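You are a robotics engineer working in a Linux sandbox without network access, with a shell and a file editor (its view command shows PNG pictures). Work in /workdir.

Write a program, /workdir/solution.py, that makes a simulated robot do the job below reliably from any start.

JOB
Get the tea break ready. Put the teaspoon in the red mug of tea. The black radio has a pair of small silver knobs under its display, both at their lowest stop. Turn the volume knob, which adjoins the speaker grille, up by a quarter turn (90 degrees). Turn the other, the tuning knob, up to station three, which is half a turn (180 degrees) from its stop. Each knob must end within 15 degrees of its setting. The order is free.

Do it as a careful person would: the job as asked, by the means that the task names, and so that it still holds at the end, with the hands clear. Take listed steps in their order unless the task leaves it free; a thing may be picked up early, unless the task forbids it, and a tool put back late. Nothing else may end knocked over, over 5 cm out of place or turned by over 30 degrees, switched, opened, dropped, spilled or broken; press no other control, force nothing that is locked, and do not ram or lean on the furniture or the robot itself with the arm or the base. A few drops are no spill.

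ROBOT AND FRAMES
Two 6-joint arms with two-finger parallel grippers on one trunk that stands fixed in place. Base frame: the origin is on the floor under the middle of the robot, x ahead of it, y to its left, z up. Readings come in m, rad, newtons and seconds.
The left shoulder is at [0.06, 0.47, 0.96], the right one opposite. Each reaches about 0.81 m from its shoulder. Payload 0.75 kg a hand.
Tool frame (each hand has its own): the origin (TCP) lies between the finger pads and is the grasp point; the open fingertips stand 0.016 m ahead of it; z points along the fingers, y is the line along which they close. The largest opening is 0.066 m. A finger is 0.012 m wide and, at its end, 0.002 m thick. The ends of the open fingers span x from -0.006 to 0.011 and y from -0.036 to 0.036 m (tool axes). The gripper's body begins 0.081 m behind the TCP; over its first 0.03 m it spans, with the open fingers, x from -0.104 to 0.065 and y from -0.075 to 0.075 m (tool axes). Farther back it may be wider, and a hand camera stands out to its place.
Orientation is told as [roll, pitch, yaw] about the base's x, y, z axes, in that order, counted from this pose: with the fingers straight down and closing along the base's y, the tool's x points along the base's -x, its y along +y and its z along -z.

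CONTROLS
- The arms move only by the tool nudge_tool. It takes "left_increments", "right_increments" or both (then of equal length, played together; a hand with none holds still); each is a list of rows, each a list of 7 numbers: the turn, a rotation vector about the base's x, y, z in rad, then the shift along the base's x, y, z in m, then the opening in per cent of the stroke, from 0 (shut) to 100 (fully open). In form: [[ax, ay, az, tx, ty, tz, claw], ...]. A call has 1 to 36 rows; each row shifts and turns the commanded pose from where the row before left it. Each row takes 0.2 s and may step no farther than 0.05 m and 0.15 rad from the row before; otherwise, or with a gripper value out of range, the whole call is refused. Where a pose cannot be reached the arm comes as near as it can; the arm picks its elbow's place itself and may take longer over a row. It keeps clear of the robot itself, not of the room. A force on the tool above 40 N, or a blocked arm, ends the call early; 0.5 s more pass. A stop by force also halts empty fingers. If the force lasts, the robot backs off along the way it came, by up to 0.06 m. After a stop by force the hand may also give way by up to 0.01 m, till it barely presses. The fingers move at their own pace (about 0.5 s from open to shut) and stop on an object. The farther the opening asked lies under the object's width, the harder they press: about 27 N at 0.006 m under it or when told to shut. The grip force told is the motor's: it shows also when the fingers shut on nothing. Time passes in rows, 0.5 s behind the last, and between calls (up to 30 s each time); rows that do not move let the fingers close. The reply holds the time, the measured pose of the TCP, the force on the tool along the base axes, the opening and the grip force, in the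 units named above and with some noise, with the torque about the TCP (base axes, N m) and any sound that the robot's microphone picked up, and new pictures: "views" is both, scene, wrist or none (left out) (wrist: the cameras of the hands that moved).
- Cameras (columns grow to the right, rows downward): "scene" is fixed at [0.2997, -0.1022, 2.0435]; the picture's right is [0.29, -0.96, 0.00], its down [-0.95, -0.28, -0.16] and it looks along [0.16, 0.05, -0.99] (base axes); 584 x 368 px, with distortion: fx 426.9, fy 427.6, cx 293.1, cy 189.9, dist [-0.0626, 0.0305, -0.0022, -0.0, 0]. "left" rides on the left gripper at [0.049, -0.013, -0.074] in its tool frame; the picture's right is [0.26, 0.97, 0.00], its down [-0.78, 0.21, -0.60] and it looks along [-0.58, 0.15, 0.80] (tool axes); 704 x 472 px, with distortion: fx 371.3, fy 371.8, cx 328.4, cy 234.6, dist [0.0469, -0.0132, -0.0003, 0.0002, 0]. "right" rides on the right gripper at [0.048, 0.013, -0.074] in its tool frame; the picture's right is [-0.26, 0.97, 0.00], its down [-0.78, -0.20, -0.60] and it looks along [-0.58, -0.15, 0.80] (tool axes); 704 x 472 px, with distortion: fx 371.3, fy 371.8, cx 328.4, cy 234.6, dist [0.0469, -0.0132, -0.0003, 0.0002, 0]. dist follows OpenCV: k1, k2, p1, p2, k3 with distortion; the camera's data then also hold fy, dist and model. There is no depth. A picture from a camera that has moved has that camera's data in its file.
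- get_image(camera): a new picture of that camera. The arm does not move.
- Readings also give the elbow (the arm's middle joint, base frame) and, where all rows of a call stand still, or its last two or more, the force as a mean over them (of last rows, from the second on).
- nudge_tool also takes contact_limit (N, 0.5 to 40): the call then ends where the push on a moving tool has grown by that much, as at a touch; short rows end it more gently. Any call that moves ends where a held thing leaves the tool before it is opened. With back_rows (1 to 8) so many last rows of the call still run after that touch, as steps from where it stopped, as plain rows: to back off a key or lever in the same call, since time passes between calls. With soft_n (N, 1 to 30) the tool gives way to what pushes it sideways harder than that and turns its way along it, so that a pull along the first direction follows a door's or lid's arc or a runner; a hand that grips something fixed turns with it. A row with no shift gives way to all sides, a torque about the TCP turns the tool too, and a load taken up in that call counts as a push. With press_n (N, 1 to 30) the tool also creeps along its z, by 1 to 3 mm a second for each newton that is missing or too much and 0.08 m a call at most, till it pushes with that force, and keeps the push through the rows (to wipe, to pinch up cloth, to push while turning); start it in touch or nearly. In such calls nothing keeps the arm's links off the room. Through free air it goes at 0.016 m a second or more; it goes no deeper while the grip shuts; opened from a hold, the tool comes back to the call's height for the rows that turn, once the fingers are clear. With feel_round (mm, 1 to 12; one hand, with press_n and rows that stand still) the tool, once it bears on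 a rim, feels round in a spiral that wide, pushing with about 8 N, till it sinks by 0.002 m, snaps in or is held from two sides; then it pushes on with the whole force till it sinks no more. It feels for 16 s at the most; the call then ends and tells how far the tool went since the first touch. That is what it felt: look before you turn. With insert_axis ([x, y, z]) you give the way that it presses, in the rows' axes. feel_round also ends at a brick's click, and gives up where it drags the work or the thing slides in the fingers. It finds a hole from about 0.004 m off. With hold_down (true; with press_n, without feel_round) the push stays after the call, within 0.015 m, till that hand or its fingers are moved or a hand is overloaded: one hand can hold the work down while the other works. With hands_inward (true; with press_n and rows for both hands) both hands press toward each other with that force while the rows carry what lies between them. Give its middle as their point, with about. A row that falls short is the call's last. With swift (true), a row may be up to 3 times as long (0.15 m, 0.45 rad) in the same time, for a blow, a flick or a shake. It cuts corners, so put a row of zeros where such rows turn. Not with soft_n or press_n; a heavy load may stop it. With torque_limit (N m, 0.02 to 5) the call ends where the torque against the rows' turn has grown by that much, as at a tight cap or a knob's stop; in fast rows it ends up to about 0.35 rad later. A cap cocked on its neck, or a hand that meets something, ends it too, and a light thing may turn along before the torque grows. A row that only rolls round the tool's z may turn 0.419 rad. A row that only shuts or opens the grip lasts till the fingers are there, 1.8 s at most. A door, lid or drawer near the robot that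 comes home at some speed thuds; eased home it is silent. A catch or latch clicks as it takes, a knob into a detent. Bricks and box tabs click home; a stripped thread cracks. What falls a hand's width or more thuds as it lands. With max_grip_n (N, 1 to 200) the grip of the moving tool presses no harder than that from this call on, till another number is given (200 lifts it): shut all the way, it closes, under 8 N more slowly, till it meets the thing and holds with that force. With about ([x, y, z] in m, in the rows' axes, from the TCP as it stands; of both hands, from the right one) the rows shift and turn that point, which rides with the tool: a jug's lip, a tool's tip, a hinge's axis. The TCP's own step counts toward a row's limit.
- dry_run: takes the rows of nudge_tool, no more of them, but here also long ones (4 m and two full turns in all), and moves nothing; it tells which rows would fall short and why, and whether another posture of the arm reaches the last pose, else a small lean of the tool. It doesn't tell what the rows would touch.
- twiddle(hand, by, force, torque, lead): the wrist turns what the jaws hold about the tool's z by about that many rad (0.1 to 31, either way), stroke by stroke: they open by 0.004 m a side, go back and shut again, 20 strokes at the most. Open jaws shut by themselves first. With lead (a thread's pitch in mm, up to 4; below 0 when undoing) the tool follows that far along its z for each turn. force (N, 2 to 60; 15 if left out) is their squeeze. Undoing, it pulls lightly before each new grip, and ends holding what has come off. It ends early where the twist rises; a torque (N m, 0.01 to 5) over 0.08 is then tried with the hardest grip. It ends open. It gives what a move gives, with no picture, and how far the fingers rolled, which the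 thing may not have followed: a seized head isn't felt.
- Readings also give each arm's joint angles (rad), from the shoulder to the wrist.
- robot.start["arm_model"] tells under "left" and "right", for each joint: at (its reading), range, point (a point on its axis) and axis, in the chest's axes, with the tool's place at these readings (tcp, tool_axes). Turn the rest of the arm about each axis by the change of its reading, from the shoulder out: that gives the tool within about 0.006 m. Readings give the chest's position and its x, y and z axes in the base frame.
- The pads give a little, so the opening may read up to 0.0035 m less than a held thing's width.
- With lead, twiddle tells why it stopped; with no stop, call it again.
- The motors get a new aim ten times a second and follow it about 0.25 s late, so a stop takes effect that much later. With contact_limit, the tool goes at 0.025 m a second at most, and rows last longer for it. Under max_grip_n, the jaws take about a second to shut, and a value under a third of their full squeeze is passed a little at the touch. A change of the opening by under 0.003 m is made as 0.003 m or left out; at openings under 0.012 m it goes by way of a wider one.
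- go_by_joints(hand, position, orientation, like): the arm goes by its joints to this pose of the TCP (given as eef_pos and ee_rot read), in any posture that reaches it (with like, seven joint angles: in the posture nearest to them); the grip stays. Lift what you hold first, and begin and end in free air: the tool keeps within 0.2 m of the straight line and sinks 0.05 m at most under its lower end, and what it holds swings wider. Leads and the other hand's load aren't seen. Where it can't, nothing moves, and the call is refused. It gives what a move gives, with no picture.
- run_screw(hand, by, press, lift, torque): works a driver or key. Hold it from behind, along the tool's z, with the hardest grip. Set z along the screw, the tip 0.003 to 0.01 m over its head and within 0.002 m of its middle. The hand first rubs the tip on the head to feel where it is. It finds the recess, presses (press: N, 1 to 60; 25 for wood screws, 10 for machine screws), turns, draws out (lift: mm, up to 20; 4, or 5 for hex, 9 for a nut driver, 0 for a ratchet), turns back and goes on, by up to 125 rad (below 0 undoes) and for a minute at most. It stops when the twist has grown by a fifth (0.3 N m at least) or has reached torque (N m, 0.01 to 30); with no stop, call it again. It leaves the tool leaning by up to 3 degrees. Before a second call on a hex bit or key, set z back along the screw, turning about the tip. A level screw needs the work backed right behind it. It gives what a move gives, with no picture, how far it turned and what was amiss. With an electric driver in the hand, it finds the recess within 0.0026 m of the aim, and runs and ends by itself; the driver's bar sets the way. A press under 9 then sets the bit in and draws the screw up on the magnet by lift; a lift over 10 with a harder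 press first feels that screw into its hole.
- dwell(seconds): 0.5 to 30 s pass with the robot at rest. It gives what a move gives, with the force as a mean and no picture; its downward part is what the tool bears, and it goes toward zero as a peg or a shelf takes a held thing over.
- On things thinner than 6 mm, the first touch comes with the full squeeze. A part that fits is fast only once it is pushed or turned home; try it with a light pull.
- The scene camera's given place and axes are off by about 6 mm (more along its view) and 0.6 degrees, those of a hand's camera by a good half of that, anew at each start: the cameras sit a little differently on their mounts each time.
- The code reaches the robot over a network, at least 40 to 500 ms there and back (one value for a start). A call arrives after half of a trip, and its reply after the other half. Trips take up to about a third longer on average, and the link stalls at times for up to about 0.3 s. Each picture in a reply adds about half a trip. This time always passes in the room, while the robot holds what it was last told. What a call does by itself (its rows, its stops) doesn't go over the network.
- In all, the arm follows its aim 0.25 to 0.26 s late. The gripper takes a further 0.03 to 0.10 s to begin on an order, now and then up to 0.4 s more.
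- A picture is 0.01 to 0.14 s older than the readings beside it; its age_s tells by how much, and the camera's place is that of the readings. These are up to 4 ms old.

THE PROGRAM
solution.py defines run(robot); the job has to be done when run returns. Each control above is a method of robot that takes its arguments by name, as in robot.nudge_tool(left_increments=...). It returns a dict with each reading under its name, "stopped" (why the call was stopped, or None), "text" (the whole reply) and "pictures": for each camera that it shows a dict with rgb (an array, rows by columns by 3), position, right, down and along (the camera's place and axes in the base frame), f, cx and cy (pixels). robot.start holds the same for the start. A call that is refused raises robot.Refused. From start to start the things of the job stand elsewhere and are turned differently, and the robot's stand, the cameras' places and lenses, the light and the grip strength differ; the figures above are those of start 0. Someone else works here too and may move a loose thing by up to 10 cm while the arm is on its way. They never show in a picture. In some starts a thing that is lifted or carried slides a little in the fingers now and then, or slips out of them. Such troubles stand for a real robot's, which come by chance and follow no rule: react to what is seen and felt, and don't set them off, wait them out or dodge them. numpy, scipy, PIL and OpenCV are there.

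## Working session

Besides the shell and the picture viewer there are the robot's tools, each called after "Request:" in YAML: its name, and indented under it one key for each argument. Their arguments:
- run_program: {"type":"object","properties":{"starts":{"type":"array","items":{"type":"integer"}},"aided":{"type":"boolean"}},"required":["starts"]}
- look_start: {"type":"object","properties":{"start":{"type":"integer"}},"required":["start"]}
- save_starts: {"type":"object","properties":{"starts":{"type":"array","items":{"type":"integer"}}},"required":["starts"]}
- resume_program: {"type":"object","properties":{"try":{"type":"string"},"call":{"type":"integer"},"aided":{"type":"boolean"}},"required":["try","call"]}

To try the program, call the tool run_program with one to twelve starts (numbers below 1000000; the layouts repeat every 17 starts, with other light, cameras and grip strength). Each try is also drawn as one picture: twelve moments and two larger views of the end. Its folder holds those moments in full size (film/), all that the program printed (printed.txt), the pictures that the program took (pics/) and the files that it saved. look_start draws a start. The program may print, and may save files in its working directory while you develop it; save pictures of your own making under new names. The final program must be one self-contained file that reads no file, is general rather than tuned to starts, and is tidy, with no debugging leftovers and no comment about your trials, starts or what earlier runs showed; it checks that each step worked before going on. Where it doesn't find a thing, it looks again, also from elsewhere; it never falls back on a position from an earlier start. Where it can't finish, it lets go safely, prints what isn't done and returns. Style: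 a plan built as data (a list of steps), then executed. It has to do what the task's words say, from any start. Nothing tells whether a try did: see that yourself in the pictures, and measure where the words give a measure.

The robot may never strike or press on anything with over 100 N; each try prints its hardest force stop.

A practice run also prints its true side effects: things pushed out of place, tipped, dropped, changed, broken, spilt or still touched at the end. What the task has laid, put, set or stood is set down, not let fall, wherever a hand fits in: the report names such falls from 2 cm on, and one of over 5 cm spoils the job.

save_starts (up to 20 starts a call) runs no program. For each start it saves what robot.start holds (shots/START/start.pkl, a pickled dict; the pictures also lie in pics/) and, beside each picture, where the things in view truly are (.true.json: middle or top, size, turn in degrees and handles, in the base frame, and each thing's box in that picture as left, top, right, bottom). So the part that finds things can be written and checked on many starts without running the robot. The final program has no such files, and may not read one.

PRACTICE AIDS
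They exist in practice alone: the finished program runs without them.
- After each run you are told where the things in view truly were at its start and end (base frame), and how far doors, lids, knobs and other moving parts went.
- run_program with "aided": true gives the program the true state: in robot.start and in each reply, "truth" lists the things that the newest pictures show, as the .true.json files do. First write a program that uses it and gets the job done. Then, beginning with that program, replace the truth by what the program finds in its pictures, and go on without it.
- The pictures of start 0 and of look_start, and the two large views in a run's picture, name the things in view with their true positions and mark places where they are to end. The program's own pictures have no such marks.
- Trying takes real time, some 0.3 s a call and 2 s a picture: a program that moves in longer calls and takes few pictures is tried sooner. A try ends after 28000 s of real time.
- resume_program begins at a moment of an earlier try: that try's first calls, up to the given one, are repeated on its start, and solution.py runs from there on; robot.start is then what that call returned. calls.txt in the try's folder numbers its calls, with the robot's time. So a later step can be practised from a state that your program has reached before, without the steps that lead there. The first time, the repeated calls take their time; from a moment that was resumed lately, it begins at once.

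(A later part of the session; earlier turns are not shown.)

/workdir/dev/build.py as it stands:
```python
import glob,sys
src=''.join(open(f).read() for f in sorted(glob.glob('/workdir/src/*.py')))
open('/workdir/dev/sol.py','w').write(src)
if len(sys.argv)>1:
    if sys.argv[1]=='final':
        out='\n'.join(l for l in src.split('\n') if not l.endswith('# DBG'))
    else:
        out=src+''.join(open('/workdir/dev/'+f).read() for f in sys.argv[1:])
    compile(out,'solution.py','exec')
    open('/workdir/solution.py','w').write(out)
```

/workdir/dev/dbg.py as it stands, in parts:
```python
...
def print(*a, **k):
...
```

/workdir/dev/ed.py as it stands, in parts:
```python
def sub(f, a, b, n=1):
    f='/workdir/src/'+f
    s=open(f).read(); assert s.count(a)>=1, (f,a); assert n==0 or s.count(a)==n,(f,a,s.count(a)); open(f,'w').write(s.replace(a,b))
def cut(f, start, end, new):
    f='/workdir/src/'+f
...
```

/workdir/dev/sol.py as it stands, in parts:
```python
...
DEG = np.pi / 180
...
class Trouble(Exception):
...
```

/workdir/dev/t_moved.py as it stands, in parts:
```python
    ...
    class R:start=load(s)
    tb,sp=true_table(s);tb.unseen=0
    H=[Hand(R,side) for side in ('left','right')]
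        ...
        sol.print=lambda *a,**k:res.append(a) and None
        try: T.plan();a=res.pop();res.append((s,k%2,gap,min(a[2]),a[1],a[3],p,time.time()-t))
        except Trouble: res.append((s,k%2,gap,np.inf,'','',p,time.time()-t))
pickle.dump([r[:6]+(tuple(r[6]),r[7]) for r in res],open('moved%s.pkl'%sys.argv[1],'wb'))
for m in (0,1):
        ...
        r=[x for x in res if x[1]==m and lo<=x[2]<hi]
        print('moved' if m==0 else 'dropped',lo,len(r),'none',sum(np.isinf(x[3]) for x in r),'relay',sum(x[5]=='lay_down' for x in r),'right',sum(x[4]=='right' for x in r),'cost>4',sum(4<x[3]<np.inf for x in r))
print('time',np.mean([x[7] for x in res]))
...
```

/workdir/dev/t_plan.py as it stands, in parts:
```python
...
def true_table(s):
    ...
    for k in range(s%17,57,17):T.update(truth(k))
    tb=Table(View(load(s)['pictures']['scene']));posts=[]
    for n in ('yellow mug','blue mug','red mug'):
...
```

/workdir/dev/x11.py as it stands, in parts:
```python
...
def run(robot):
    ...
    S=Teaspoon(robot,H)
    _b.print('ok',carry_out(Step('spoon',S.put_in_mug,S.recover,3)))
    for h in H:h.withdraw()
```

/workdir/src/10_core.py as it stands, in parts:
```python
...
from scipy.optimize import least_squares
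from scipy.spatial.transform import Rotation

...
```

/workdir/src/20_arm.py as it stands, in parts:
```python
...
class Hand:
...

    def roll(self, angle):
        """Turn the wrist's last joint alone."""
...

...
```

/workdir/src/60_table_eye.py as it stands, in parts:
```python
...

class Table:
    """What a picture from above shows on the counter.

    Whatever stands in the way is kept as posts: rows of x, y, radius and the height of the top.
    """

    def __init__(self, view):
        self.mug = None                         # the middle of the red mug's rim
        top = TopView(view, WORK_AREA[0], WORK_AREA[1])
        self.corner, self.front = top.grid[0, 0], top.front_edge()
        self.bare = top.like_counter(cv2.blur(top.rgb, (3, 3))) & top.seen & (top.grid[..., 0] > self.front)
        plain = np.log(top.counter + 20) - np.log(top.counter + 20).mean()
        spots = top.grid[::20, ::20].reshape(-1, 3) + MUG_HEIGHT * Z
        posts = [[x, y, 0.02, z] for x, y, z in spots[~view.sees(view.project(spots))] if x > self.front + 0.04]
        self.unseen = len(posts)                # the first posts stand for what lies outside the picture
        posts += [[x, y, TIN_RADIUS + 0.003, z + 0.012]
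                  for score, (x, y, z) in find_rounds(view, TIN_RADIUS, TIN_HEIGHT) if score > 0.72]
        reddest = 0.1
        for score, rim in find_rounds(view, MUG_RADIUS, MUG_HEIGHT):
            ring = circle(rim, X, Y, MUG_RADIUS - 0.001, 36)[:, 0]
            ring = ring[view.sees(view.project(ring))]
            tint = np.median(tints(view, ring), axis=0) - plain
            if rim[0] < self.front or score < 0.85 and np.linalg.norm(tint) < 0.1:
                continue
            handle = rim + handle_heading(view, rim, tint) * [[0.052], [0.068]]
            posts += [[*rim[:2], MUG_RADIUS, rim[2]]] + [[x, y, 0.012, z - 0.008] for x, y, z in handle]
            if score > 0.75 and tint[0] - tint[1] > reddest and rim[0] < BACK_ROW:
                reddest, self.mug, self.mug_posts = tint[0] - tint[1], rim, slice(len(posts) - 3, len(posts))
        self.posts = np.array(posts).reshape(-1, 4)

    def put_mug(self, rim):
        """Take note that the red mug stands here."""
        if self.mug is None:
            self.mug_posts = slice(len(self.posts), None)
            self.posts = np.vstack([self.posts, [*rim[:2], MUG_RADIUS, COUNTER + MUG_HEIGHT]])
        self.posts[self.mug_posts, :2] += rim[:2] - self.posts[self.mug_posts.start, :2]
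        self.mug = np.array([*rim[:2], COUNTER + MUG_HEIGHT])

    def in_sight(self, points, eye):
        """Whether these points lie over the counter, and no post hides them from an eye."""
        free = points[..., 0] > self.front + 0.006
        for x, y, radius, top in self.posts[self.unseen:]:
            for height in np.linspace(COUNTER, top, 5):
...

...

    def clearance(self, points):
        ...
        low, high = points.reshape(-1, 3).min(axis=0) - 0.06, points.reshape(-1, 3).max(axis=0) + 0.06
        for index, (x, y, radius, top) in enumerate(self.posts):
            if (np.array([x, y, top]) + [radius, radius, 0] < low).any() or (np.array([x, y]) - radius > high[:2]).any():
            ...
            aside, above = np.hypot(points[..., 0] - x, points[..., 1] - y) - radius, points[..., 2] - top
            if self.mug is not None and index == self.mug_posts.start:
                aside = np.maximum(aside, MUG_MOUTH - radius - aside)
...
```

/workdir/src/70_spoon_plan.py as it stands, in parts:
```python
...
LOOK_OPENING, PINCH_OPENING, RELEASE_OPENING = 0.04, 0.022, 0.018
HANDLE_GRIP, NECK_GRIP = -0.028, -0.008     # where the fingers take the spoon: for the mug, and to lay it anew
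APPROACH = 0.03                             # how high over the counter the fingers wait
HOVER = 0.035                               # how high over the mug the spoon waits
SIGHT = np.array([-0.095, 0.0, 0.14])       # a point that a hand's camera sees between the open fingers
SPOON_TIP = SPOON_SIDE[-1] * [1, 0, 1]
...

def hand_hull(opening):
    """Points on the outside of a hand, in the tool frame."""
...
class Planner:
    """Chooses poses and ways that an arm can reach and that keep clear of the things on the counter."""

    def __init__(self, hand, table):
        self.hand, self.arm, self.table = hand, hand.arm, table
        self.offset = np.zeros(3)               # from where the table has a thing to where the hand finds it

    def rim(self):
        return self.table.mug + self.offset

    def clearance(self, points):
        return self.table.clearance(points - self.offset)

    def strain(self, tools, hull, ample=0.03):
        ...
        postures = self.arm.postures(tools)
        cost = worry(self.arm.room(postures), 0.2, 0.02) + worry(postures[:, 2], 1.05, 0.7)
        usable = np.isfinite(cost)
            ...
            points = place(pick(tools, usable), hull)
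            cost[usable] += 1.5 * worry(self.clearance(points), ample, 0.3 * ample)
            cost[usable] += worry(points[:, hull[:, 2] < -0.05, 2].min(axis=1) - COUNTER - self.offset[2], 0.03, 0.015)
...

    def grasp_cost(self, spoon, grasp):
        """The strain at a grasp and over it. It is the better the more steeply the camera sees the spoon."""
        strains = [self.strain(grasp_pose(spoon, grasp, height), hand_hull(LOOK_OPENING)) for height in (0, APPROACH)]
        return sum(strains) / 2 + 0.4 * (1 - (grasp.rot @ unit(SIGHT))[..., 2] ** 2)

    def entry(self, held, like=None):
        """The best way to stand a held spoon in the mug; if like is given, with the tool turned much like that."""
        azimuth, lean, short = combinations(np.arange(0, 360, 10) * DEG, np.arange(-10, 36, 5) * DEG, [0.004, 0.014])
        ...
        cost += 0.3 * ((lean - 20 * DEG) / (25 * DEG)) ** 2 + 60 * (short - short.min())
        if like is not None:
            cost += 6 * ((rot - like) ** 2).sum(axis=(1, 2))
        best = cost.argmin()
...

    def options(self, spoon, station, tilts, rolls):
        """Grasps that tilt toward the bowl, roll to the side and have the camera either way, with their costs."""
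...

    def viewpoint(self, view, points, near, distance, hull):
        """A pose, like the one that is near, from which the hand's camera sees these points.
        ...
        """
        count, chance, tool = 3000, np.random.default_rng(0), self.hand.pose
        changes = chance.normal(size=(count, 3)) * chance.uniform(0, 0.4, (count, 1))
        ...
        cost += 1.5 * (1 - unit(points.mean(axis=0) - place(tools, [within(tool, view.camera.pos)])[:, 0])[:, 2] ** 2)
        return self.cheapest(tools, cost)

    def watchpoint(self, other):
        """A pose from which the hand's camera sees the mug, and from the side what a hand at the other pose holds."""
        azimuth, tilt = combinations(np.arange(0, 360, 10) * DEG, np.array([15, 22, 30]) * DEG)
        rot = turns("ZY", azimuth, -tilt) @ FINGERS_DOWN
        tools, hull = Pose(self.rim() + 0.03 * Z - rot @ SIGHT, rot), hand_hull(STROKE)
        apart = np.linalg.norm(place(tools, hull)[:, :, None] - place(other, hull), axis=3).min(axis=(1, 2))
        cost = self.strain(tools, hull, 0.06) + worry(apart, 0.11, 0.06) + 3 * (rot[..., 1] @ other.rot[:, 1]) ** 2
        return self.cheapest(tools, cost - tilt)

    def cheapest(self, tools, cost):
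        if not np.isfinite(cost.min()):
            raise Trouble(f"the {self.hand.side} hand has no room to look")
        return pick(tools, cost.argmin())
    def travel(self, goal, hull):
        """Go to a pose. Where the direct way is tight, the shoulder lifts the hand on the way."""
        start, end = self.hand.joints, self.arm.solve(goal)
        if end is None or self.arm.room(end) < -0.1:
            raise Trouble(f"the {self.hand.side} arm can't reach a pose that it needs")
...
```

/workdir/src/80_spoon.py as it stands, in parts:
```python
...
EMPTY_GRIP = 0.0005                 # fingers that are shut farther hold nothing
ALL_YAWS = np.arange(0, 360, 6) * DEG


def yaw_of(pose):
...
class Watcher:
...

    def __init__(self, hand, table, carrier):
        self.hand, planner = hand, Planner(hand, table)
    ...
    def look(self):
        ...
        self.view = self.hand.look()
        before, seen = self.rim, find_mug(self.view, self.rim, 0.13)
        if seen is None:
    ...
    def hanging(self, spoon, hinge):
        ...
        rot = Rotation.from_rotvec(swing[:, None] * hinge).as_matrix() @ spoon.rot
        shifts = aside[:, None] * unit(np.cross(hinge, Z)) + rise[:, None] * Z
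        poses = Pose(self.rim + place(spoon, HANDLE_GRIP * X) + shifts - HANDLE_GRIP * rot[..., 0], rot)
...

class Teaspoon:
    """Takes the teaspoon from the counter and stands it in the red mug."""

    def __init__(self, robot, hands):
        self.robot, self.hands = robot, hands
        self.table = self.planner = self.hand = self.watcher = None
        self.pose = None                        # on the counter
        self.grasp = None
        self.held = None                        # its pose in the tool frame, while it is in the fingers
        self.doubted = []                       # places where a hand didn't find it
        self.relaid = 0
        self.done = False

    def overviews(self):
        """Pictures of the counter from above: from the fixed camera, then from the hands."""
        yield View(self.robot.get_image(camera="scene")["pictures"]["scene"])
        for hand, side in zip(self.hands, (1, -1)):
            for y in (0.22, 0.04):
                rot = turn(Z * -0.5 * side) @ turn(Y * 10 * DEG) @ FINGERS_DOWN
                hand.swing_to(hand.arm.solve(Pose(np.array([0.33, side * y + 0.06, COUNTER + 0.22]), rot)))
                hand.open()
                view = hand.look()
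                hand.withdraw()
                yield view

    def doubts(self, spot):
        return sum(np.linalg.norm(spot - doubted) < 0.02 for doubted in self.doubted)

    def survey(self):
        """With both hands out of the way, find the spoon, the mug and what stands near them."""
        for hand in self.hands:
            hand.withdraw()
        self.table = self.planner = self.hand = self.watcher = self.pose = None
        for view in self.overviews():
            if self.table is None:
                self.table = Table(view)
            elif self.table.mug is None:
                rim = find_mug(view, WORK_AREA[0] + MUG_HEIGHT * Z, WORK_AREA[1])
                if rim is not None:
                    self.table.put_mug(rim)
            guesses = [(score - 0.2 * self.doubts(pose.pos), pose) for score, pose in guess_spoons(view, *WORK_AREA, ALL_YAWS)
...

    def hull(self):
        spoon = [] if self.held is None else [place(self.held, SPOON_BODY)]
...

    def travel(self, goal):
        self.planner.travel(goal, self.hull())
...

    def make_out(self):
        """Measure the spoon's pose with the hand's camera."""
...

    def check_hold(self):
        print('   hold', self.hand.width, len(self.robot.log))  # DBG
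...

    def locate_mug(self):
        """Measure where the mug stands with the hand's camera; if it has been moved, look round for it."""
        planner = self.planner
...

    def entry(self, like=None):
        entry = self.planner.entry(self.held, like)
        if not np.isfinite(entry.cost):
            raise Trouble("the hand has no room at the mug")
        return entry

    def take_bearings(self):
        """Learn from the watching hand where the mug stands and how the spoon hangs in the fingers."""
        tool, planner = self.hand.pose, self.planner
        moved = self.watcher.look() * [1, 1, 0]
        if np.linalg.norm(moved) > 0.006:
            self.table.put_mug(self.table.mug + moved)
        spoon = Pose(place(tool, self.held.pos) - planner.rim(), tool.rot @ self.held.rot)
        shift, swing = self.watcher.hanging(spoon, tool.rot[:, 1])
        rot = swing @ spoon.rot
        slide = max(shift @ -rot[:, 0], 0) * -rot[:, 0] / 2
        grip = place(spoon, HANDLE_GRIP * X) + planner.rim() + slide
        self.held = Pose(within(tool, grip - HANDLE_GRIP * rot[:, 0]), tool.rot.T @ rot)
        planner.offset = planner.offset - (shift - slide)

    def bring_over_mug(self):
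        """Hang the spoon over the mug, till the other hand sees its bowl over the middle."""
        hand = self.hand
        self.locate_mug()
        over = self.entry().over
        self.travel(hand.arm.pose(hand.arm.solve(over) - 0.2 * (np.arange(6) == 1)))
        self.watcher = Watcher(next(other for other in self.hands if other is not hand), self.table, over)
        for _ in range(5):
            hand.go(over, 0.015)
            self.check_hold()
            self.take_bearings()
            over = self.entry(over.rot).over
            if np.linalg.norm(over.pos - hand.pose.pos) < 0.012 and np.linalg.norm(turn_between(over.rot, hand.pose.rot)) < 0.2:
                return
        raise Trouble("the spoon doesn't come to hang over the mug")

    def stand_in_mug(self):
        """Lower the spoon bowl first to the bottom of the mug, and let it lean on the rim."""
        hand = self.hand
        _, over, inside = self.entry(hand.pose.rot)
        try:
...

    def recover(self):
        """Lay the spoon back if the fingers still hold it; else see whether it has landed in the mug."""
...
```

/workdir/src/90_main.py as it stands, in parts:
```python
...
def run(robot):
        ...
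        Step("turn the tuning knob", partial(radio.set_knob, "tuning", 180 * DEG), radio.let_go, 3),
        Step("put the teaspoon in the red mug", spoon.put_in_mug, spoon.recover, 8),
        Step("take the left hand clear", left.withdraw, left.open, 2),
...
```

View /workdir/v/a.png

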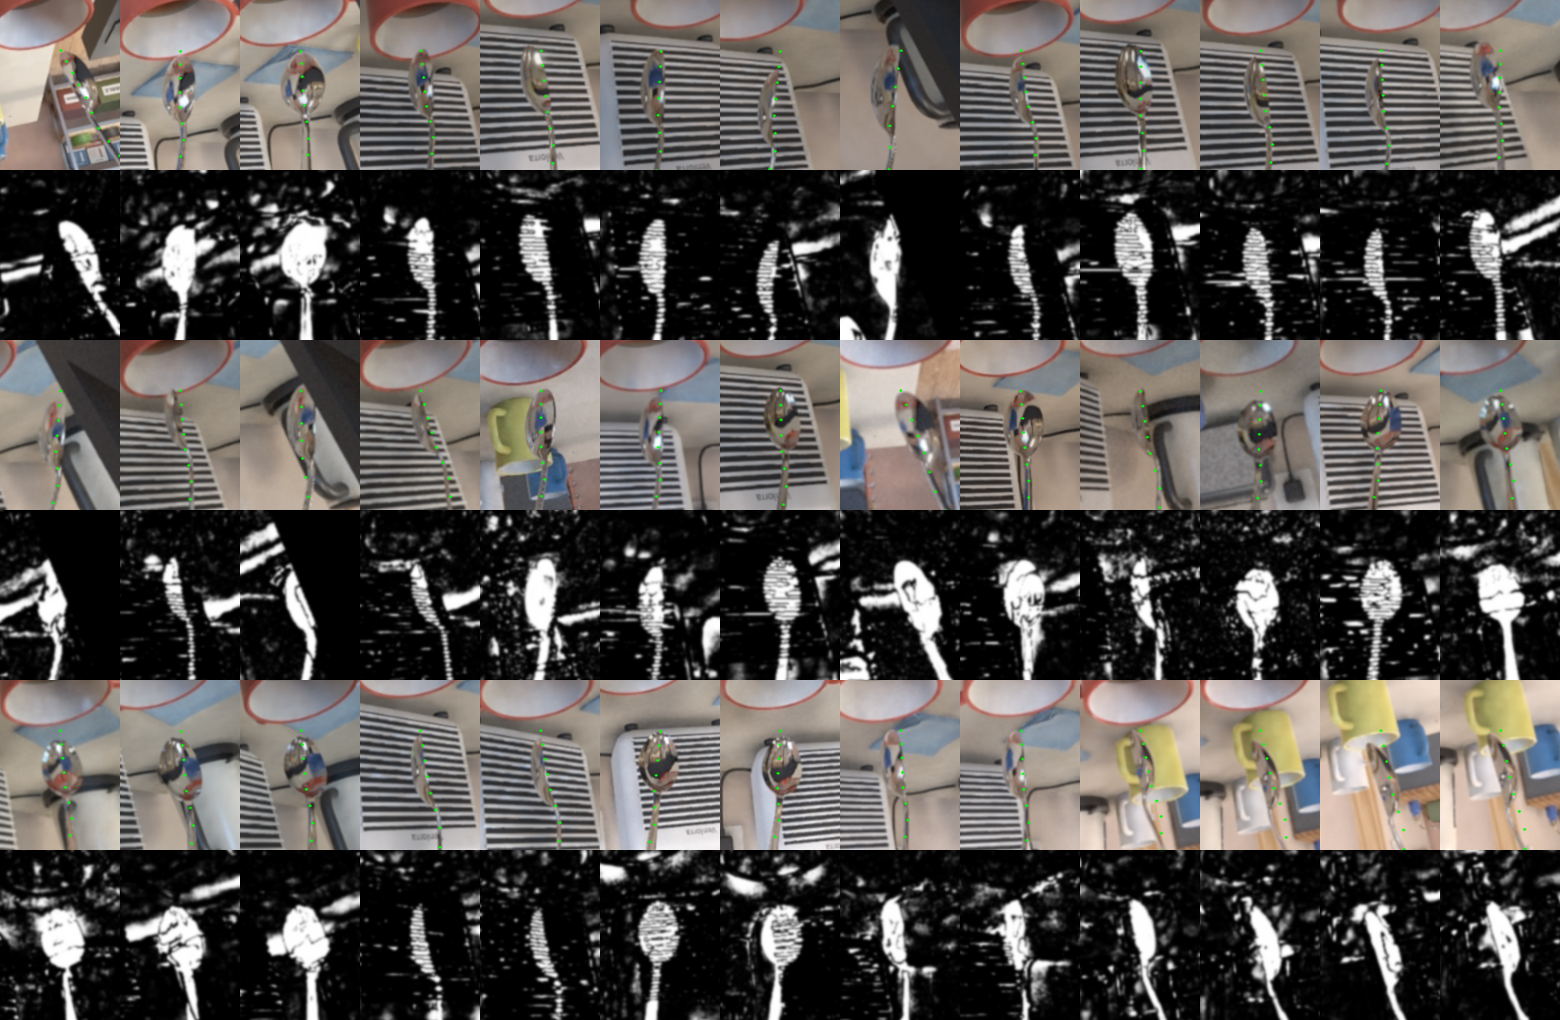

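```bash
cd /workdir/dev && cp -r ../src ../dev/src_022 && python3 - <<'E'
from ed import *
f='60_table_eye.py'
cut(f,'class Table:','    def in_sight(','''class Table:
    """What pictures from above show on the counter.

    Whatever stands in the way is kept as posts: rows of x, y, radius and the height of the top.
    A place that no picture has shown counts as taken.
    """

    def __init__(self, view):
        top = TopView(view, *WORK_AREA)
        self.corner, self.front = top.grid[0, 0], top.front_edge()
        self.bare = np.zeros_like(top.seen)
        self.unseen = np.array([[x, y, 0.02, COUNTER + MUG_HEIGHT]
                                for x, y, _ in top.grid[::20, ::20].reshape(-1, 3) if x > self.front + 0.04])
        self.posts = np.zeros((0, 4))
        self.mug = None                         # the middle of the red mug's rim
        self.mug_posts = slice(None)

    def take_in(self, view):
        """Add what a picture shows."""
        top = TopView(view, *WORK_AREA)
        self.bare |= top.like_counter(cv2.blur(top.rgb, (3, 3))) & top.seen & (top.grid[..., 0] > self.front)
        self.unseen = self.unseen[~view.sees(view.project(self.unseen[:, [0, 1, 3]]))]
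        plain = np.log(top.counter + 20) - np.log(top.counter + 20).mean()
        posts, reddest = list(self.posts), 0.1 if self.mug is None else np.inf

        def is_new(middle):
            return middle[0] > self.front and (np.hypot(*(self.posts[:, :2] - middle[:2]).T) > self.posts[:, 2]).all()

        for score, middle in find_rounds(view, TIN_RADIUS, TIN_HEIGHT):
            if score > 0.72 and is_new(middle):
                posts.append([*middle[:2], TIN_RADIUS + 0.003, middle[2] + 0.012])
        for score, rim in find_rounds(view, MUG_RADIUS, MUG_HEIGHT):
            ring = circle(rim, X, Y, MUG_RADIUS - 0.001, 36)[:, 0]
            ring = ring[view.sees(view.project(ring))]
            tint = np.median(tints(view, ring), axis=0) - plain
            if not is_new(rim) or score < 0.85 and np.linalg.norm(tint) < 0.1:
                continue
            handle = rim + handle_heading(view, rim, tint) * [[0.052], [0.068]]
            posts += [[*rim[:2], MUG_RADIUS, rim[2]]] + [[x, y, 0.012, z - 0.008] for x, y, z in handle]
            if score > 0.75 and tint[0] - tint[1] > reddest and rim[0] < BACK_ROW:
                reddest, self.mug, self.mug_posts = tint[0] - tint[1], rim, slice(len(posts) - 3, len(posts))
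        self.posts = np.array(posts).reshape(-1, 4)

    def put_mug(self, rim):
        """Take note that the red mug stands here."""
        if self.mug is None:
            self.mug_posts = slice(len(self.posts), len(self.posts) + 1)
            self.posts = np.vstack([self.posts, [*rim[:2], MUG_RADIUS, COUNTER + MUG_HEIGHT]])
        self.posts[self.mug_posts, :2] += rim[:2] - self.posts[self.mug_posts.start, :2]
        self.mug = np.array([*rim[:2], COUNTER + MUG_HEIGHT])

''')
sub(f,'self.posts[self.unseen:]','self.posts')
sub(f,'in enumerate(self.posts):','in enumerate([*self.posts, *self.unseen]):')
sub(f,'if self.mug is not None and index == self.mug_posts.start:','if index == self.mug_posts.start:')

f='70_spoon_plan.py'
sub(f,'''HANDLE_GRIP, NECK_GRIP = -0.028, -0.008     # where the fingers take the spoon: for the mug, and to lay it anew
''','''HANDLE_GRIP = -0.028                        # where the fingers take the spoon for the mug
OTHER_GRIPS = {-0.008: 0.0, 0.012: 0.4, -0.025: 0.4, -0.042: 1.2}       # where to lay it anew, each with its cost
''')
sub(f,'''SIGHT = np.array''','''ASIDE = 0.45                                # how far the watching arm swings out of the way
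SIGHT = np.array''')
cut(f,'''    """Chooses poses and ways''','    def rim(self)','''    """Chooses poses and ways that an arm can reach and that keep clear of the things on the counter.

    After setbacks it varies its choices. A daring planner makes do with narrow margins.
    """

    def __init__(self, hand, table, setbacks=0, daring=False):
        self.hand, self.arm, self.table = hand, hand.arm, table
        self.chance, self.whim = np.random.default_rng(setbacks), 0.25 * min(setbacks, 4)
        self.least_gap, self.least_bend = (0.1, 0.58) if daring else (0.3, 0.7)
        self.offset = np.zeros(3)               # from where the table has a thing to where the hand finds it

''')
sub(f,'worry(postures[:, 2], 1.05, 0.7)','worry(postures[:, 2], 1.05, self.least_bend)')
sub(f,'ample, 0.3 * ample)','ample, self.least_gap * ample)')
cut(f,'    def grasp_cost(','    def entry(','''    def grasp_cost(self, spoon, grasp):
        """The strain at a grasp and over it. It is better with a steep look at the spoon, and with counter under it."""
        strains = [self.strain(grasp_pose(spoon, grasp, height), hand_hull(LOOK_OPENING)) for height in (0, APPROACH)]
        overhang = grasp_pose(spoon, grasp).pos[..., 0] - self.offset[0] < self.table.front + 0.005
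        return sum(strains) / 2 + 0.4 * (1 - (grasp.rot @ unit(SIGHT))[..., 2] ** 2) + 1.5 * overhang

''')
cut(f,'    def options(','    def viewpoint(','''    def options(self, spoon, stations, tilts, rolls):
        """Grasps that tilt toward the bowl, roll to the side and have the camera either way, cheapest first."""
        tilt, roll, spin = combinations(np.array(tilts) * DEG, np.array(rolls) * DEG, [0, np.pi])
        rot, found = turns("XYZ", roll, -tilt, spin) @ FINGERS_DOWN, []
        for station, extra in stations.items():
            fair_roll = min(spoon_line(np.array(station))[2] / 0.016, 20 * DEG)
            cost = self.grasp_cost(spoon, Grasp(station, rot)) + self.chance.uniform(extra, extra + self.whim, len(rot))
            cost += 0.4 * (roll / fair_roll) ** 2 + 0.15 * (tilt / (30 * DEG)) ** 2
            found += [(cost[i], Grasp(station, rot[i])) for i in np.flatnonzero(np.isfinite(cost))]
        return sorted(found, key=lambda option: option[0])

    def straight_in(self, spoon):
        """The cost and the grasp for the best way from where the spoon lies into the mug."""
        best = (np.inf, None)
        for cost, grasp in self.options(spoon, {HANDLE_GRIP: 0.0}, range(-5, 36, 5), range(-20, 21, 5))[:40]:
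            if cost < best[0]:
                best = min(best, (cost + self.entry(in_hand(grasp)).cost, grasp), key=lambda option: option[0])
        return best

    def handy_spots(self, spoon):
        """Free poses on the counter from which the spoon gets into the mug, and what each costs."""
        x, y, yaw = combinations(np.arange(self.table.front + 0.05, BACK_ROW, 0.02), np.arange(-0.26, 0.27, 0.02),
                                 np.arange(0, 360, 15) * DEG)
        spots = Pose(np.column_stack([x, y, 0 * x + COUNTER]) + self.offset, turns("Z", yaw))

        def bare_share(length, width):
            patch = combinations(np.linspace(-length, length, 18), np.linspace(-width, width, 7), [0.0])
            points = place(spots, np.column_stack(patch))
            vacated = (np.abs(within(spoon, points)[..., :2]) < [0.08, 0.025]).all(axis=-1)
            return (self.table.is_bare(points - self.offset) | vacated).mean(axis=1)

        bare = bare_share(0.085, 0.028)
        spots, bare = pick(spots, bare >= min(bare.max(), 0.98)), bare.max()
        cost = np.full(len(spots.pos), np.inf)
        for tilt, spin in zip(*combinations(np.array([15, 30]) * DEG, [0, np.pi])):
            grasp = Grasp(HANDLE_GRIP, turn(-Y * tilt) @ turn(Z * spin) @ FINGERS_DOWN)
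            cost = np.minimum(cost, self.grasp_cost(spots, grasp) + self.entry(in_hand(grasp)).cost)
        bodies = place(spots, SPOON_BODY)
        cost = np.minimum(cost, 6) + worry(bare, 0.98, 0.9) + 3 * (1 - bare_share(0.105, 0.045))
        cost += worry(self.clearance(bodies), 0.05, 0.02) + np.linalg.norm(spots.pos - spoon.pos, axis=1)
        cost += worry((bodies - self.offset)[..., 0].min(axis=1) - self.table.front, 0.07, 0.02)
        order = cost.argsort()
        chosen = np.r_[order[:300], order[300::len(order) // 300 + 1]]
        return pick(spots, chosen), cost[chosen]

    def laid_anew(self, spoon, grasp=None):
        """The cost, the grasp and a new pose on the counter, for the best way to lay the spoon more handily."""
        options = [(0, grasp)] if grasp else self.options(spoon, OTHER_GRIPS, range(-40, 41, 8), range(-32, 33, 8))
        best = (np.inf, None, None)
        if options:
            spots, onward = self.handy_spots(spoon)
            for cost, grasp in options[:30]:
                total = cost + self.grasp_cost(spots, grasp) + onward
                if total.min() < best[0]:
                    best = (total.min(), grasp, pick(spots, total.argmin()))
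        return best

''')
sub(f,'count, chance, tool = 3000, np.random.default_rng(0), self.hand.pose','count, chance, tool = 3000, self.chance, self.hand.pose')
sub(f,'''        return self.cheapest(tools, cost - tilt)
''','''        waist, swing = self.arm.upright[1][0], turn(self.arm.axes[0] * self.aside())
        cost += worry(self.clearance(waist + (place(tools, hull) - waist) @ swing.T), 0.05, 0.0)
        return self.cheapest(tools, cost - tilt)

    def aside(self):
        """The turn of the first joint that swings the arm out toward its own side."""
        return ASIDE * np.sign(self.arm.upright[1][0, 1] * self.arm.axes[0, 2])
''')

f='20_arm.py'
sub(f,'''    def roll(self, angle):''','''    def relax(self):
        """Take the strain off all joints, so that none creeps on."""
        self.send([self.joints - self.sag], rest=2)

    def swivel(self, angle):
        """Turn the first joint alone, to this angle."""
        self.go_through([np.r_[angle, self.joints[1:]]], 0.04)

    def roll(self, angle):''')

f='80_spoon.py'
sub(f,'''ALL_YAWS = np.arange(0, 360, 6) * DEG
''','''ALL_YAWS = np.arange(0, 360, 6) * DEG
SURE, FAINT = 0.5, 0.3              # scores of a spoon in a picture from above
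''')
cut(f,'    def __init__(self, hand, table, carrier):','        before, seen =','''    def __init__(self, planner, carrier):
        """Take a picture of the mug without the spoon, then make way for the hand that will come to the carrier's pose."""
        self.hand, self.rim = planner.hand, planner.rim()
        self.hand.opening = STROKE
        planner.travel(planner.watchpoint(carrier), hand_hull(STROKE))
        self.hand.relax()
        self.post = self.hand.joints[0]
        self.look()
        self.empty = self.view
        self.hand.swivel(self.post + planner.aside())

    def look(self):
        """Take a picture; give how far the mug's rim lies from where it was."""
        if abs(self.hand.joints[0] - self.post) > ASIDE / 4:
            self.hand.swivel(self.post)
            self.hand.relax()
        self.view = self.hand.look()
''')
cut(f,'class Teaspoon:','    def hull(self):','''class Teaspoon:
    """Takes the teaspoon from the counter and stands it in the red mug."""

    def __init__(self, robot, hands):
        self.robot, self.hands = robot, hands
        self.table = self.planner = self.hand = self.watcher = None
        self.pose = None                        # on the counter
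        self.grasp = None
        self.held = None                        # its pose in the tool frame, while it is in the fingers
        self.mug_offset = None                  # the planner's offset at the mug
        self.doubted = []                       # places where a hand didn't find it
        self.setbacks = self.relaid = 0
        self.done = False

    def overviews(self):
        """Pictures of the counter from above, each with how much less it counts: the fixed camera's, then the hands'."""
        view = View(self.robot.get_image(camera="scene")["pictures"]["scene"])
        self.table = Table(view)
        yield view, 0.0
        for hand, y in zip([self.hands[0], *self.hands], (0.3, 0.12, -0.08)):
            planner, x = Planner(hand, self.table, self.setbacks), self.table.front
            patch = np.column_stack(combinations(x + np.linspace(0.02, 0.28, 6), y + np.linspace(-0.11, 0.11, 5), [COUNTER]))
            hand.open()
            planner.travel(planner.viewpoint(hand.look(), patch, hand.pose, 0.28, hand_hull(STROKE)), hand_hull(STROKE))
            view = hand.look()
            hand.withdraw()
            yield view, 0.1

    def doubts(self, spot):
        return sum(np.linalg.norm((spot - doubted)[:2]) < 0.02 for doubted in self.doubted)

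    def survey(self):
        """With both hands out of the way, look at the counter, from more places if need be, and make a plan."""
        self.hand = self.watcher = self.pose = None
        for hand in self.hands:
            hand.withdraw()
        best = -np.inf
        for view, discount in self.overviews():
            self.table.take_in(view)
            if self.table.mug is None:
                rim = find_mug(view, WORK_AREA[0] + MUG_HEIGHT * Z, WORK_AREA[1])
                if rim is not None:
                    self.table.put_mug(rim)
            for score, pose in guess_spoons(view, *WORK_AREA, ALL_YAWS, self.table):
                if score > FAINT and score - discount - 0.15 * self.doubts(pose.pos) > best:
                    best, self.pose = score - discount - 0.15 * self.doubts(pose.pos), pose
            print('survey %.2f' % best, self.pose and (self.pose.pos, round(yaw_of(self.pose) / DEG)), self.table.mug, len(self.table.posts), len(self.table.unseen), 'front %.3f' % self.table.front)  # DBG
            steps = best > SURE and self.table.mug is not None and self.plan(daring=False)
            if steps:
                return steps
        if self.pose is None or self.table.mug is None:
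            raise Trouble(f"the {'spoon' if self.pose is None else 'red mug'} wasn't found")
        steps = self.plan(daring=False) or self.plan(daring=True)
        if not steps:
            self.doubted.append(self.pose.pos)
            raise Trouble("no hand can get at the spoon")
        return steps

    def plan(self, daring):
        """The steps that take the spoon into the mug, or else to where it lies better for that; None if there are none."""
        options = []
        for hand in self.hands:
            planner = Planner(hand, self.table, self.setbacks, daring)
            cost, grasp = planner.straight_in(self.pose)
            options.append((cost, planner, grasp, [self.post_watcher, self.locate_mug, self.make_out, self.pick_up,
                                                   self.bring_over_mug, self.stand_in_mug]))
            if cost > 1 and self.relaid < 5:
                cost, grasp, spot = planner.laid_anew(self.pose)
                options.append((cost + 0.6 + self.relaid, planner, grasp,
                                [self.make_out, self.pick_up, partial(self.lay_down, spot)]))
        cost, planner, grasp, steps = min(options, key=lambda option: option[0])
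        if not np.isfinite(cost):
            return None
        self.planner, self.hand, self.grasp = planner, planner.hand, grasp
        print('plan', self.hand.side, [round(float(o[0]), 2) for o in options], 'direct' if len(steps) > 3 else 'relay', grasp.station, (Rotation.from_matrix(grasp.rot @ FINGERS_DOWN).as_euler('XYZ') / DEG).round(), 'daring' * daring)  # DBG
        return steps

''')
cut(f,'    def make_out(self):','    def check_hold(','''    def entry(self, like=None):
        entry = self.planner.entry(self.held or in_hand(self.grasp), like)
        if not np.isfinite(entry.cost):
            raise Trouble("the hand has no room at the mug")
        return entry

    def post_watcher(self):
        other = next(hand for hand in self.hands if hand is not self.hand)
        self.over = self.entry().over
        self.watcher = Watcher(Planner(other, self.table, self.setbacks), self.over)

    def locate_mug(self):
        """Measure where the mug stands for the hand that will carry the spoon."""
        self.hand.grip(LOOK_OPENING)
        for distance in (0.16, 0.22):
            view = self.look_at(circle(self.table.mug, X, Y, 0.05, 16)[:, 0], self.over, distance)
            seen = find_mug(view, self.table.mug, 0.06)
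            print('   mug', None if seen is None else ((seen - self.table.mug) * 1000).round(), np.round(fit_mug.q, 2), len(self.robot.log))  # DBG
            if seen is not None and np.linalg.norm(seen - self.table.mug) < 0.05:
                self.mug_offset = seen - self.table.mug
                return
        raise Trouble("the mug isn't where it seemed to be")

    def make_out(self):
        """Measure the spoon's pose with the hand's camera."""
        if self.hand.opening != LOOK_OPENING:
            self.hand.grip(LOOK_OPENING)
        frame = np.column_stack(combinations(np.linspace(-0.085, 0.085, 7), [-0.015, 0.015], [0.007]))
        for distance in (0.15, 0.2):
            view = self.look_at(place(self.pose, frame), grasp_pose(self.pose, self.grasp, 0.07), distance)
            yaws = yaw_of(self.pose) + np.arange(-20, 21, 5) * DEG
            _, guess = guess_spoons(view, self.pose.pos, 0.05, yaws)[0]
            seen = fit_spoon(view, guess, [0.006, 0.006, 0.001, 0.03, 0.005, 0.07])
            print('   seen', seen and (within(self.pose, seen.pos) * 1000).round(), np.round(fit_spoon.q, 2), len(self.robot.log))  # DBG
            if seen:
                break
        if not seen or np.linalg.norm((seen.pos - self.pose.pos)[:2]) > 0.03 and not self.doubts(self.pose.pos):
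            self.doubted.append(self.pose.pos)
            raise Trouble("the spoon isn't where it seemed to be")
        self.planner.offset = seen.pos - self.pose.pos
        self.pose = levelled(seen)

    def pick_up(self):
        """Steer the fingers down beside the handle, feel for the counter, and pinch."""
        hand, grasp = self.hand, self.grasp
        self.travel(grasp_pose(self.pose, grasp, APPROACH))
        for height, opening in ((0.02, LOOK_OPENING), (0.01, PINCH_OPENING)):
            seen = fit_spoon(hand.look(), self.pose, [0.001, 0.003, 0.001, 0.02, 0.004, 0.02])
            print('   near', seen and (within(self.pose, seen.pos) * 1000).round(), np.round(fit_spoon.q, 2), len(self.robot.log))  # DBG
            if seen is None or np.linalg.norm(seen.pos - self.pose.pos) > 0.018:
                raise Trouble("the spoon doesn't show under the hand")
            self.pose, hand.opening = levelled(seen), opening
            hand.go(grasp_pose(self.pose, grasp, height), 0.008)
        spot = grasp_pose(self.pose, grasp).pos
        landed = hand.touch_down(spot, 0.04)    # where the handle hangs over the edge, there is nothing to feel
        print('   touch', landed, ((hand.pose.pos - spot) @ self.pose.rot * 1000).round(1))  # DBG
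        sunk = (spot[2] - hand.pose.pos[2]) * Z
        self.pose = shifted(self.pose, -sunk * landed)
        if landed and abs(hand.pose.rot[2, 1]) > np.sin(8 * DEG):
            hand.squeeze(0.013)
            hand.touch_down(hand.pose.pos, 0.006)
        if not EMPTY_GRIP < hand.squeeze(0) < 0.013:
            raise Trouble("the fingers missed the spoon")
        held = in_hand(Grasp(within(self.pose, place(hand.pose, TIP))[0], grasp.rot))
        self.held = held if landed else shifted(held, sunk @ hand.pose.rot)
        hand.go(grasp_pose(self.pose, grasp, APPROACH), 0.01)
        self.check_hold()

''')
cut(f,'    def locate_mug(self):\n        """Measure where the mug stands with','    def take_bearings(','')
cut(f,'    def bring_over_mug(','    def stand_in_mug(','''    def bring_over_mug(self):
        """Hang the spoon over the mug, till the other hand sees its bowl over the middle."""
        hand, self.planner.offset = self.hand, self.mug_offset
        self.travel(self.entry(self.over.rot).over)
        for _ in range(5):
            self.check_hold()
            self.take_bearings()
            over = self.entry(hand.pose.rot).over
            if np.linalg.norm(over.pos - hand.pose.pos) < 0.012 and np.linalg.norm(turn_between(over.rot, hand.pose.rot)) < 0.2:
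                return
            hand.go(over, 0.015)
        raise Trouble("the spoon doesn't come to hang over the mug")

''')
cut(f,'    def recover(self):',None,'''    def put_back(self):
        """Lay a spoon that is still in the fingers on a free part of the counter."""
        if self.watcher:
            self.watcher.hand.withdraw()
            self.watcher = None
        self.lay_down(self.planner.laid_anew(self.pose, self.grasp)[2] or self.pose)

    def recover(self):
        """Put the spoon back if the fingers still hold it; if they have lost it, see whether it has landed in the mug."""
        self.setbacks += 1
        if self.held is not None and self.hand.squeeze(0) > EMPTY_GRIP:
            self.put_back()
        elif self.hand:
            lost, self.held = self.held is not None, None
            self.hand.squeeze(max(self.hand.width, RELEASE_OPENING))
            self.hand.withdraw()
            self.done = lost and bool(self.watcher) and self.watcher.sees_spoon_in_mug()

    def put_in_mug(self):
        if self.held is not None:
            self.put_back()
        while not self.done:
            for step in self.survey():
                step()
''')
sub(f,'''        self.mug_offset = None   ''','''        self.over = None                        # the tool's pose that is planned for it over the mug
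        self.mug_offset = None   ''')
sub('90_main.py','spoon.recover, 8)','spoon.recover, 12)')
E
python3 build.py && python3 - <<'E'
import re
s=open('/workdir/dev/t_plan.py').read()
s=s.replace("tb=Table(View(load(s)['pictures']['scene']));posts=[]","v=View(load(s)['pictures']['scene']);tb=Table(v);tb.take_in(v);tb.unseen=tb.unseen[:0];posts=[]")
open('/workdir/dev/t_plan.py','w').write(s)
s=open('/workdir/dev/t_moved.py').read()
s=s.replace(";tb.unseen=0","").replace("try: T.plan();a=res.pop();res.append((s,k%2,gap,min(a[2]),a[1],a[3],p,time.time()-t))\n        except Trouble: res.append((s,k%2,gap,np.inf,'','',p,time.time()-t))",
"""if T.plan(False) or T.plan(True):
            a=res.pop();w=''
            if a[3]=='direct':
                o=[h for h in H if h is not T.hand][0];P=Planner(o,tb)
                try:
                    wp=P.watchpoint(T.entry().over);q=o.arm.solve(wp);q[0]+=P.aside()
                    pts=place(o.arm.pose(q),hand_hull(STROKE));cp=np.vstack([place(grasp_pose(p,T.grasp,h),hand_hull(.04)) for h in (0,.07)])
                    W.append((np.linalg.norm(pts[:,None]-cp,axis=2).min(),pts[:,0].max(),pts[:,2].min()))
                except Trouble: W.append((-1,0,9));print('nowatch',s,tb.mug,T.hand.side)
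            res.append((s,k%2,gap,min(a[2]),a[1],a[3],p,time.time()-t,a[-1]))
        else: res.append((s,k%2,gap,np.inf,'','',p,time.time()-t,''))""").replace("res=[]","res=[];W=[]").replace("'lay_down'","'relay'").replace("'cost>4'","'daring',sum(x[8]=='daring' for x in r),'cost>4'").replace("moved%s.pkl","moved%sb.pkl")
s+="\nW=np.array(W);print();print('apart',np.sort(W[:,0])[[0,1,2,5,10]],'maxx',np.sort(W[:,1])[-5:],'minz',W[:,2].min())\n"
open('/workdir/dev/t_moved.py','w').write(s)
E
time python3 t_moved.py 1 10
```

```text
nowatch 0 [0.37 0.06 1.  ] left
nowatch 1 [0.48 0.11 1.  ] left
nowatch 3 [0.39 0.13 1.  ] left
nowatch 12 [ 0.38 -0.05  1.  ] right
nowatch 12 [ 0.38 -0.05  1.  ] right
nowatch 13 [ 0.39 -0.06  1.  ] right
nowatch 15 [0.46 0.06 1.  ] left
moved 0 8 none 0 relay 4 right 1 daring 0 cost>4 1
moved 0.01 26 none 0 relay 14 right 0 daring 1 cost>4 3
moved 0.025 51 none 0 relay 20 right 1 daring 0 cost>4 1
dropped 0 22 none 5 relay 11 right 3 daring 2 cost>4 4
dropped 0.01 23 none 3 relay 13 right 4 daring 5 cost>4 9
dropped 0.025 40 none 2 relay 19 right 2 daring 2 cost>4 7
time 1.05774963463054
0 1 gap 14 [0.43 0.02] -86 | 1 1 gap 9 [0.48 0.06] 9 | 5 1 gap 1 [0.59 0.11] 33 | 5 1 gap 17 [ 0.59 -0.04] 136 | 10 1 gap 29 [0.54 0.03] 85 | 10 1 gap 28 [0.58 0.02] 32 | 12 1 gap 9 [ 0.5  -0.07] 109 | 12 1 gap 3 [ 0.47 -0.13] 161 | 13 1 gap 19 [ 0.53 -0.12] 4 | 15 1 gap 7 [0.55 0.05] 134 | 
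apart [-1.   -1.   -1.   -1.    0.12] maxx [0.62 0.64 0.64 0.65 0.66] minz 1.0903870177917232
real	3m34.007s
user	3m25.996s
sys	0m7.147s
```

```bash
cd /workdir/dev && cat > t_wp.py <<'E'
from lib import *
import sol,rep,time,sys
from sol import *
from t_plan import true_table
np.set_printoptions(precision=2,suppress=True,linewidth=200)
res=[r for r in pickle.load(open('moved1b.pkl','rb')) if r[5]=='direct']
out=[]
for x in res:
    s=x[0]
    class R:start=load(s)
    tb=true_table(s)[0] if not out or out[-1][0]!=s else tb
    H={side:Hand(R,side) for side in ('left','right')}
    P=Planner(H[x[4]],tb);c,g=P.straight_in(Pose(*x[6]))
    if g is None: continue
    over=P.entry(in_hand(g)).over
    W=Planner(H['left' if x[4]=='right' else 'right'],tb)
    try: wp=W.watchpoint(over);ang=np.arcsin(abs(wp.rot[:,1]@over.rot[:,1]))/DEG;d=np.linalg.norm(wp.pos-tb.mug)
    except Trouble: ang=d=-1
    out.append((s,x[4],ang,d))
    if ang<0 or ang>40: print(s,x[4],'ang %.0f d %.2f'%(ang,d),'mug',tb.mug[:2],'over z',over.rot[:,2],'x',over.rot[:,0])
print(np.sort([o[2] for o in out]).round())
E
python3 t_wp.py
```

```text
0 left ang 50 d 0.18 mug [0.37 0.06] over z [-0.41 -0.77 -0.49] x [ 0.29  0.4  -0.87]
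0 left ang -1 d -1.00 mug [0.37 0.06] over z [ 0.91  0.26 -0.33] x [-0.34 -0.02 -0.94]
1 left ang -1 d -1.00 mug [0.48 0.11] over z [ 0.72 -0.28 -0.64] x [ 0.61 -0.2   0.77]
1 left ang 40 d 0.18 mug [0.48 0.11] over z [-0.   -0.91 -0.42] x [ 0.    0.42 -0.91]
2 left ang 40 d 0.18 mug [0.36 0.08] over z [-0.63 -0.74 -0.25] x [ 0.11  0.23 -0.97]
3 left ang 70 d 0.18 mug [0.39 0.13] over z [-0.41 -0.71 -0.57] x [ 0.29  0.5  -0.82]
3 left ang -1 d -1.00 mug [0.39 0.13] over z [ 0.74 -0.21 -0.64] x [ 0.62 -0.15  0.77]
3 left ang 70 d 0.18 mug [0.39 0.13] over z [-0.41 -0.71 -0.57] x [ 0.29  0.5  -0.82]
3 left ang 70 d 0.18 mug [0.39 0.13] over z [-0.41 -0.71 -0.57] x [ 0.29  0.5  -0.82]
9 left ang 50 d 0.18 mug [0.42 0.1 ] over z [-0.34 -0.88 -0.33] x [ 0.06  0.33 -0.94]
12 right ang -1 d -1.00 mug [ 0.38 -0.05] over z [ 0.77 -0.   -0.64] x [ 0.64 -0.    0.77]
13 right ang -1 d -1.00 mug [ 0.39 -0.06] over z [ 0.77 -0.   -0.64] x [ 0.64 -0.    0.77]
14 left ang 40 d 0.18 mug [0.4  0.04] over z [-0.27 -0.83 -0.49] x [ 0.22  0.44 -0.87]
14 left ang 40 d 0.18 mug [0.4  0.04] over z [-0.48 -0.84 -0.25] x [ 0.18  0.19 -0.97]
15 left ang -1 d -1.00 mug [0.46 0.06] over z [ 0.82 -0.08 -0.57] x [-0.57  0.03 -0.82]
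[-1. -1. -1. -1. -1. -1.  0.  0. 10. 10. 15. 15. 15. 20. 20. 20. 20. 20. 20. 20. 20. 20. 20. 20. 20. 20. 20. 20. 21. 25. 25. 25. 25. 25. 25. 25. 25. 25. 25. 25. 25. 25. 25. 25. 25. 25. 30. 30. 30.
 30. 30. 30. 30. 30. 30. 30. 30. 30. 30. 30. 30. 30. 30. 35. 35. 35. 35. 35. 40. 40. 40. 40. 40. 50. 50. 70. 70. 70.]
```

```bash
cd /workdir/dev && python3 - <<'E'
from ed import *
f='70_spoon_plan.py'
cut(f,'    def watchpoint(','    def aside(','''    def watchpoint(self, other):
        """A pose from which the hand's camera sees the mug, and from the side what a hand at the other pose holds."""
        azimuth, tilt, farther = combinations(np.arange(0, 360, 10) * DEG, np.array([8, 15, 22, 30]) * DEG, [0, 0.3, 0.6])
        rot = turns("ZY", azimuth, -tilt) @ FINGERS_DOWN
        tools, hull = Pose(self.rim() + 0.03 * Z - rot @ SIGHT * (1 + farther[:, None]), rot), hand_hull(STROKE)
        points, waist, swing = place(tools, hull), self.arm.upright[1][0], turn(self.arm.axes[0] * self.aside())
        apart = KDTree(place(other, hull)).query(points)[0].min(axis=1)
        cost = self.strain(tools, hull, 0.06) + worry(apart, 0.11, 0.06) + 3 * (rot[..., 1] @ other.rot[:, 1]) ** 2
        cost += worry(self.clearance(waist + (points - waist) @ swing.T), 0.05, 0.0) + farther - tilt
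        return cheapest(tools, cost)

''')
cut(f,'    def cheapest(','    def travel(','')
sub(f,'return self.cheapest(tools, cost)','return cheapest(tools, cost)')
sub(f,'def hand_hull(','''def cheapest(poses, cost):
    return pick(poses, cost.argmin()) if np.isfinite(cost.min()) else None


def hand_hull(''')
sub(f,'''        start, end = self.hand.joints, self.arm.solve(goal)
''','''        start, end = self.hand.joints, goal and self.arm.solve(goal)
''')
sub(f,'''        if like is not None:
''','''        watched = unit((self.rim() - self.arm.upright[1][0] * [1, -1, 1]) * [1, 1, 0])
        cost += 0.5 * (1 - (rot[..., 1] @ watched) ** 2)        # the other arm sees best along the fingers' closing line
        if like is not None:
''')
sub('10_core.py','from scipy.spatial.transform','from scipy.spatial import KDTree\nfrom scipy.spatial.transform')
f='80_spoon.py'
sub(f,'''    def __init__(self, planner, carrier):
        """Take a picture of the mug without the spoon, then make way for the hand that will come to the carrier's pose."""''','''    def __init__(self, planner, post):
        """Take a picture of the mug without the spoon from this pose, then make way for the other hand."""''')
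sub(f,'planner.travel(planner.watchpoint(carrier), hand_hull(STROKE))','planner.travel(post, hand_hull(STROKE))')
sub(f,'self.post = self.hand.joints[0]','self.bearing = self.hand.joints[0]')
sub(f,'self.post + planner','self.bearing + planner')
sub(f,'self.post)','self.bearing)',2)
sub(f,'''unit(np.cross(hinge, Z)) + rise''','''unit(np.cross(self.rim - self.view.camera.pos, Z)) + rise''')
cut(f,'''        options = []
        for hand in self.hands:''','        cost, planner, grasp, steps = min','''        planners, options = [Planner(hand, self.table, self.setbacks, daring) for hand in self.hands], []
        for planner, other in (planners, planners[::-1]):
            cost, grasp = planner.straight_in(self.pose)
            post = grasp and other.watchpoint(planner.entry(in_hand(grasp)).over)
            options.append((cost if post else np.inf, planner, grasp,
                            [partial(self.post_watcher, other, post), self.locate_mug, self.make_out, self.pick_up,
                             self.bring_over_mug, self.stand_in_mug]))
            if options[-1][0] > 1 and self.relaid < 5:
                cost, grasp, spot = planner.laid_anew(self.pose)
                options.append((cost + 0.8 + self.relaid, planner, grasp,
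                                [self.make_out, self.pick_up, partial(self.lay_down, spot)]))
''')
cut(f,'    def post_watcher(','    def locate_mug','''    def post_watcher(self, planner, post):
        self.watcher = Watcher(planner, post)

''')
sub(f,'''        self.hand.grip(LOOK_OPENING)
        for distance in (0.16, 0.22):''','''        self.hand.grip(LOOK_OPENING)
        self.over = self.entry().over
        for distance in (0.16, 0.22):''')
E
python3 build.py; sed -i 's/try: wp=W.watchpoint(over);ang/try: wp=W.watchpoint(over);assert wp;ang/; s/except Trouble/except AssertionError/' t_wp.py; python3 t_wp.py
```

```text
[ 0.  0.  0.  0.  0.  0.  0.  0.  0.  0.  0.  0.  0.  0.  0.  0.  0.  0.  0.  1.  5.  5.  5.  5.  5.  5.  5.  5.  5.  5.  5.  5.  5.  5.  5.  5.  5.  5.  5.  5.  5.  5.  5.  5.  5.  5.  5. 10. 10.
 10. 10. 10. 10. 10. 10. 10. 10. 10. 10. 10. 10. 10. 10. 10. 10. 10. 10. 10. 10. 10. 10. 10. 10. 10. 10. 10. 10. 10.]
```

```bash
cd /workdir/dev && sed -i 's/S.recover,3/S.recover,12/' x11.py && python3 build.py dbg.py x11.py && cat > show.sh <<'E'
#!/bin/bash
# show.sh RUN [extra grep -v pattern]
for d in /workdir/runs/$1*; do echo "== ${d##*/}"; sed 's/steps[-0-9. /]*//' $d/dbg.txt | grep -v "travel\|track\|  grip\|rolled\|^read\|heard\|^ *$${2:+\\|$2}" | cut -c1-200 | sed 's/array//g; s/\. / /g; s/\.\]/]/g' | tr -s ' ' | tr '\n' '|' | sed 's/|survey/\nsurvey/g; s/|spoon:/\n  !/g; s/|put the teaspoon in the red mug:/\n  !/g; s/\[ /[/g'; echo; done
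E
```

```text
(no output)
```

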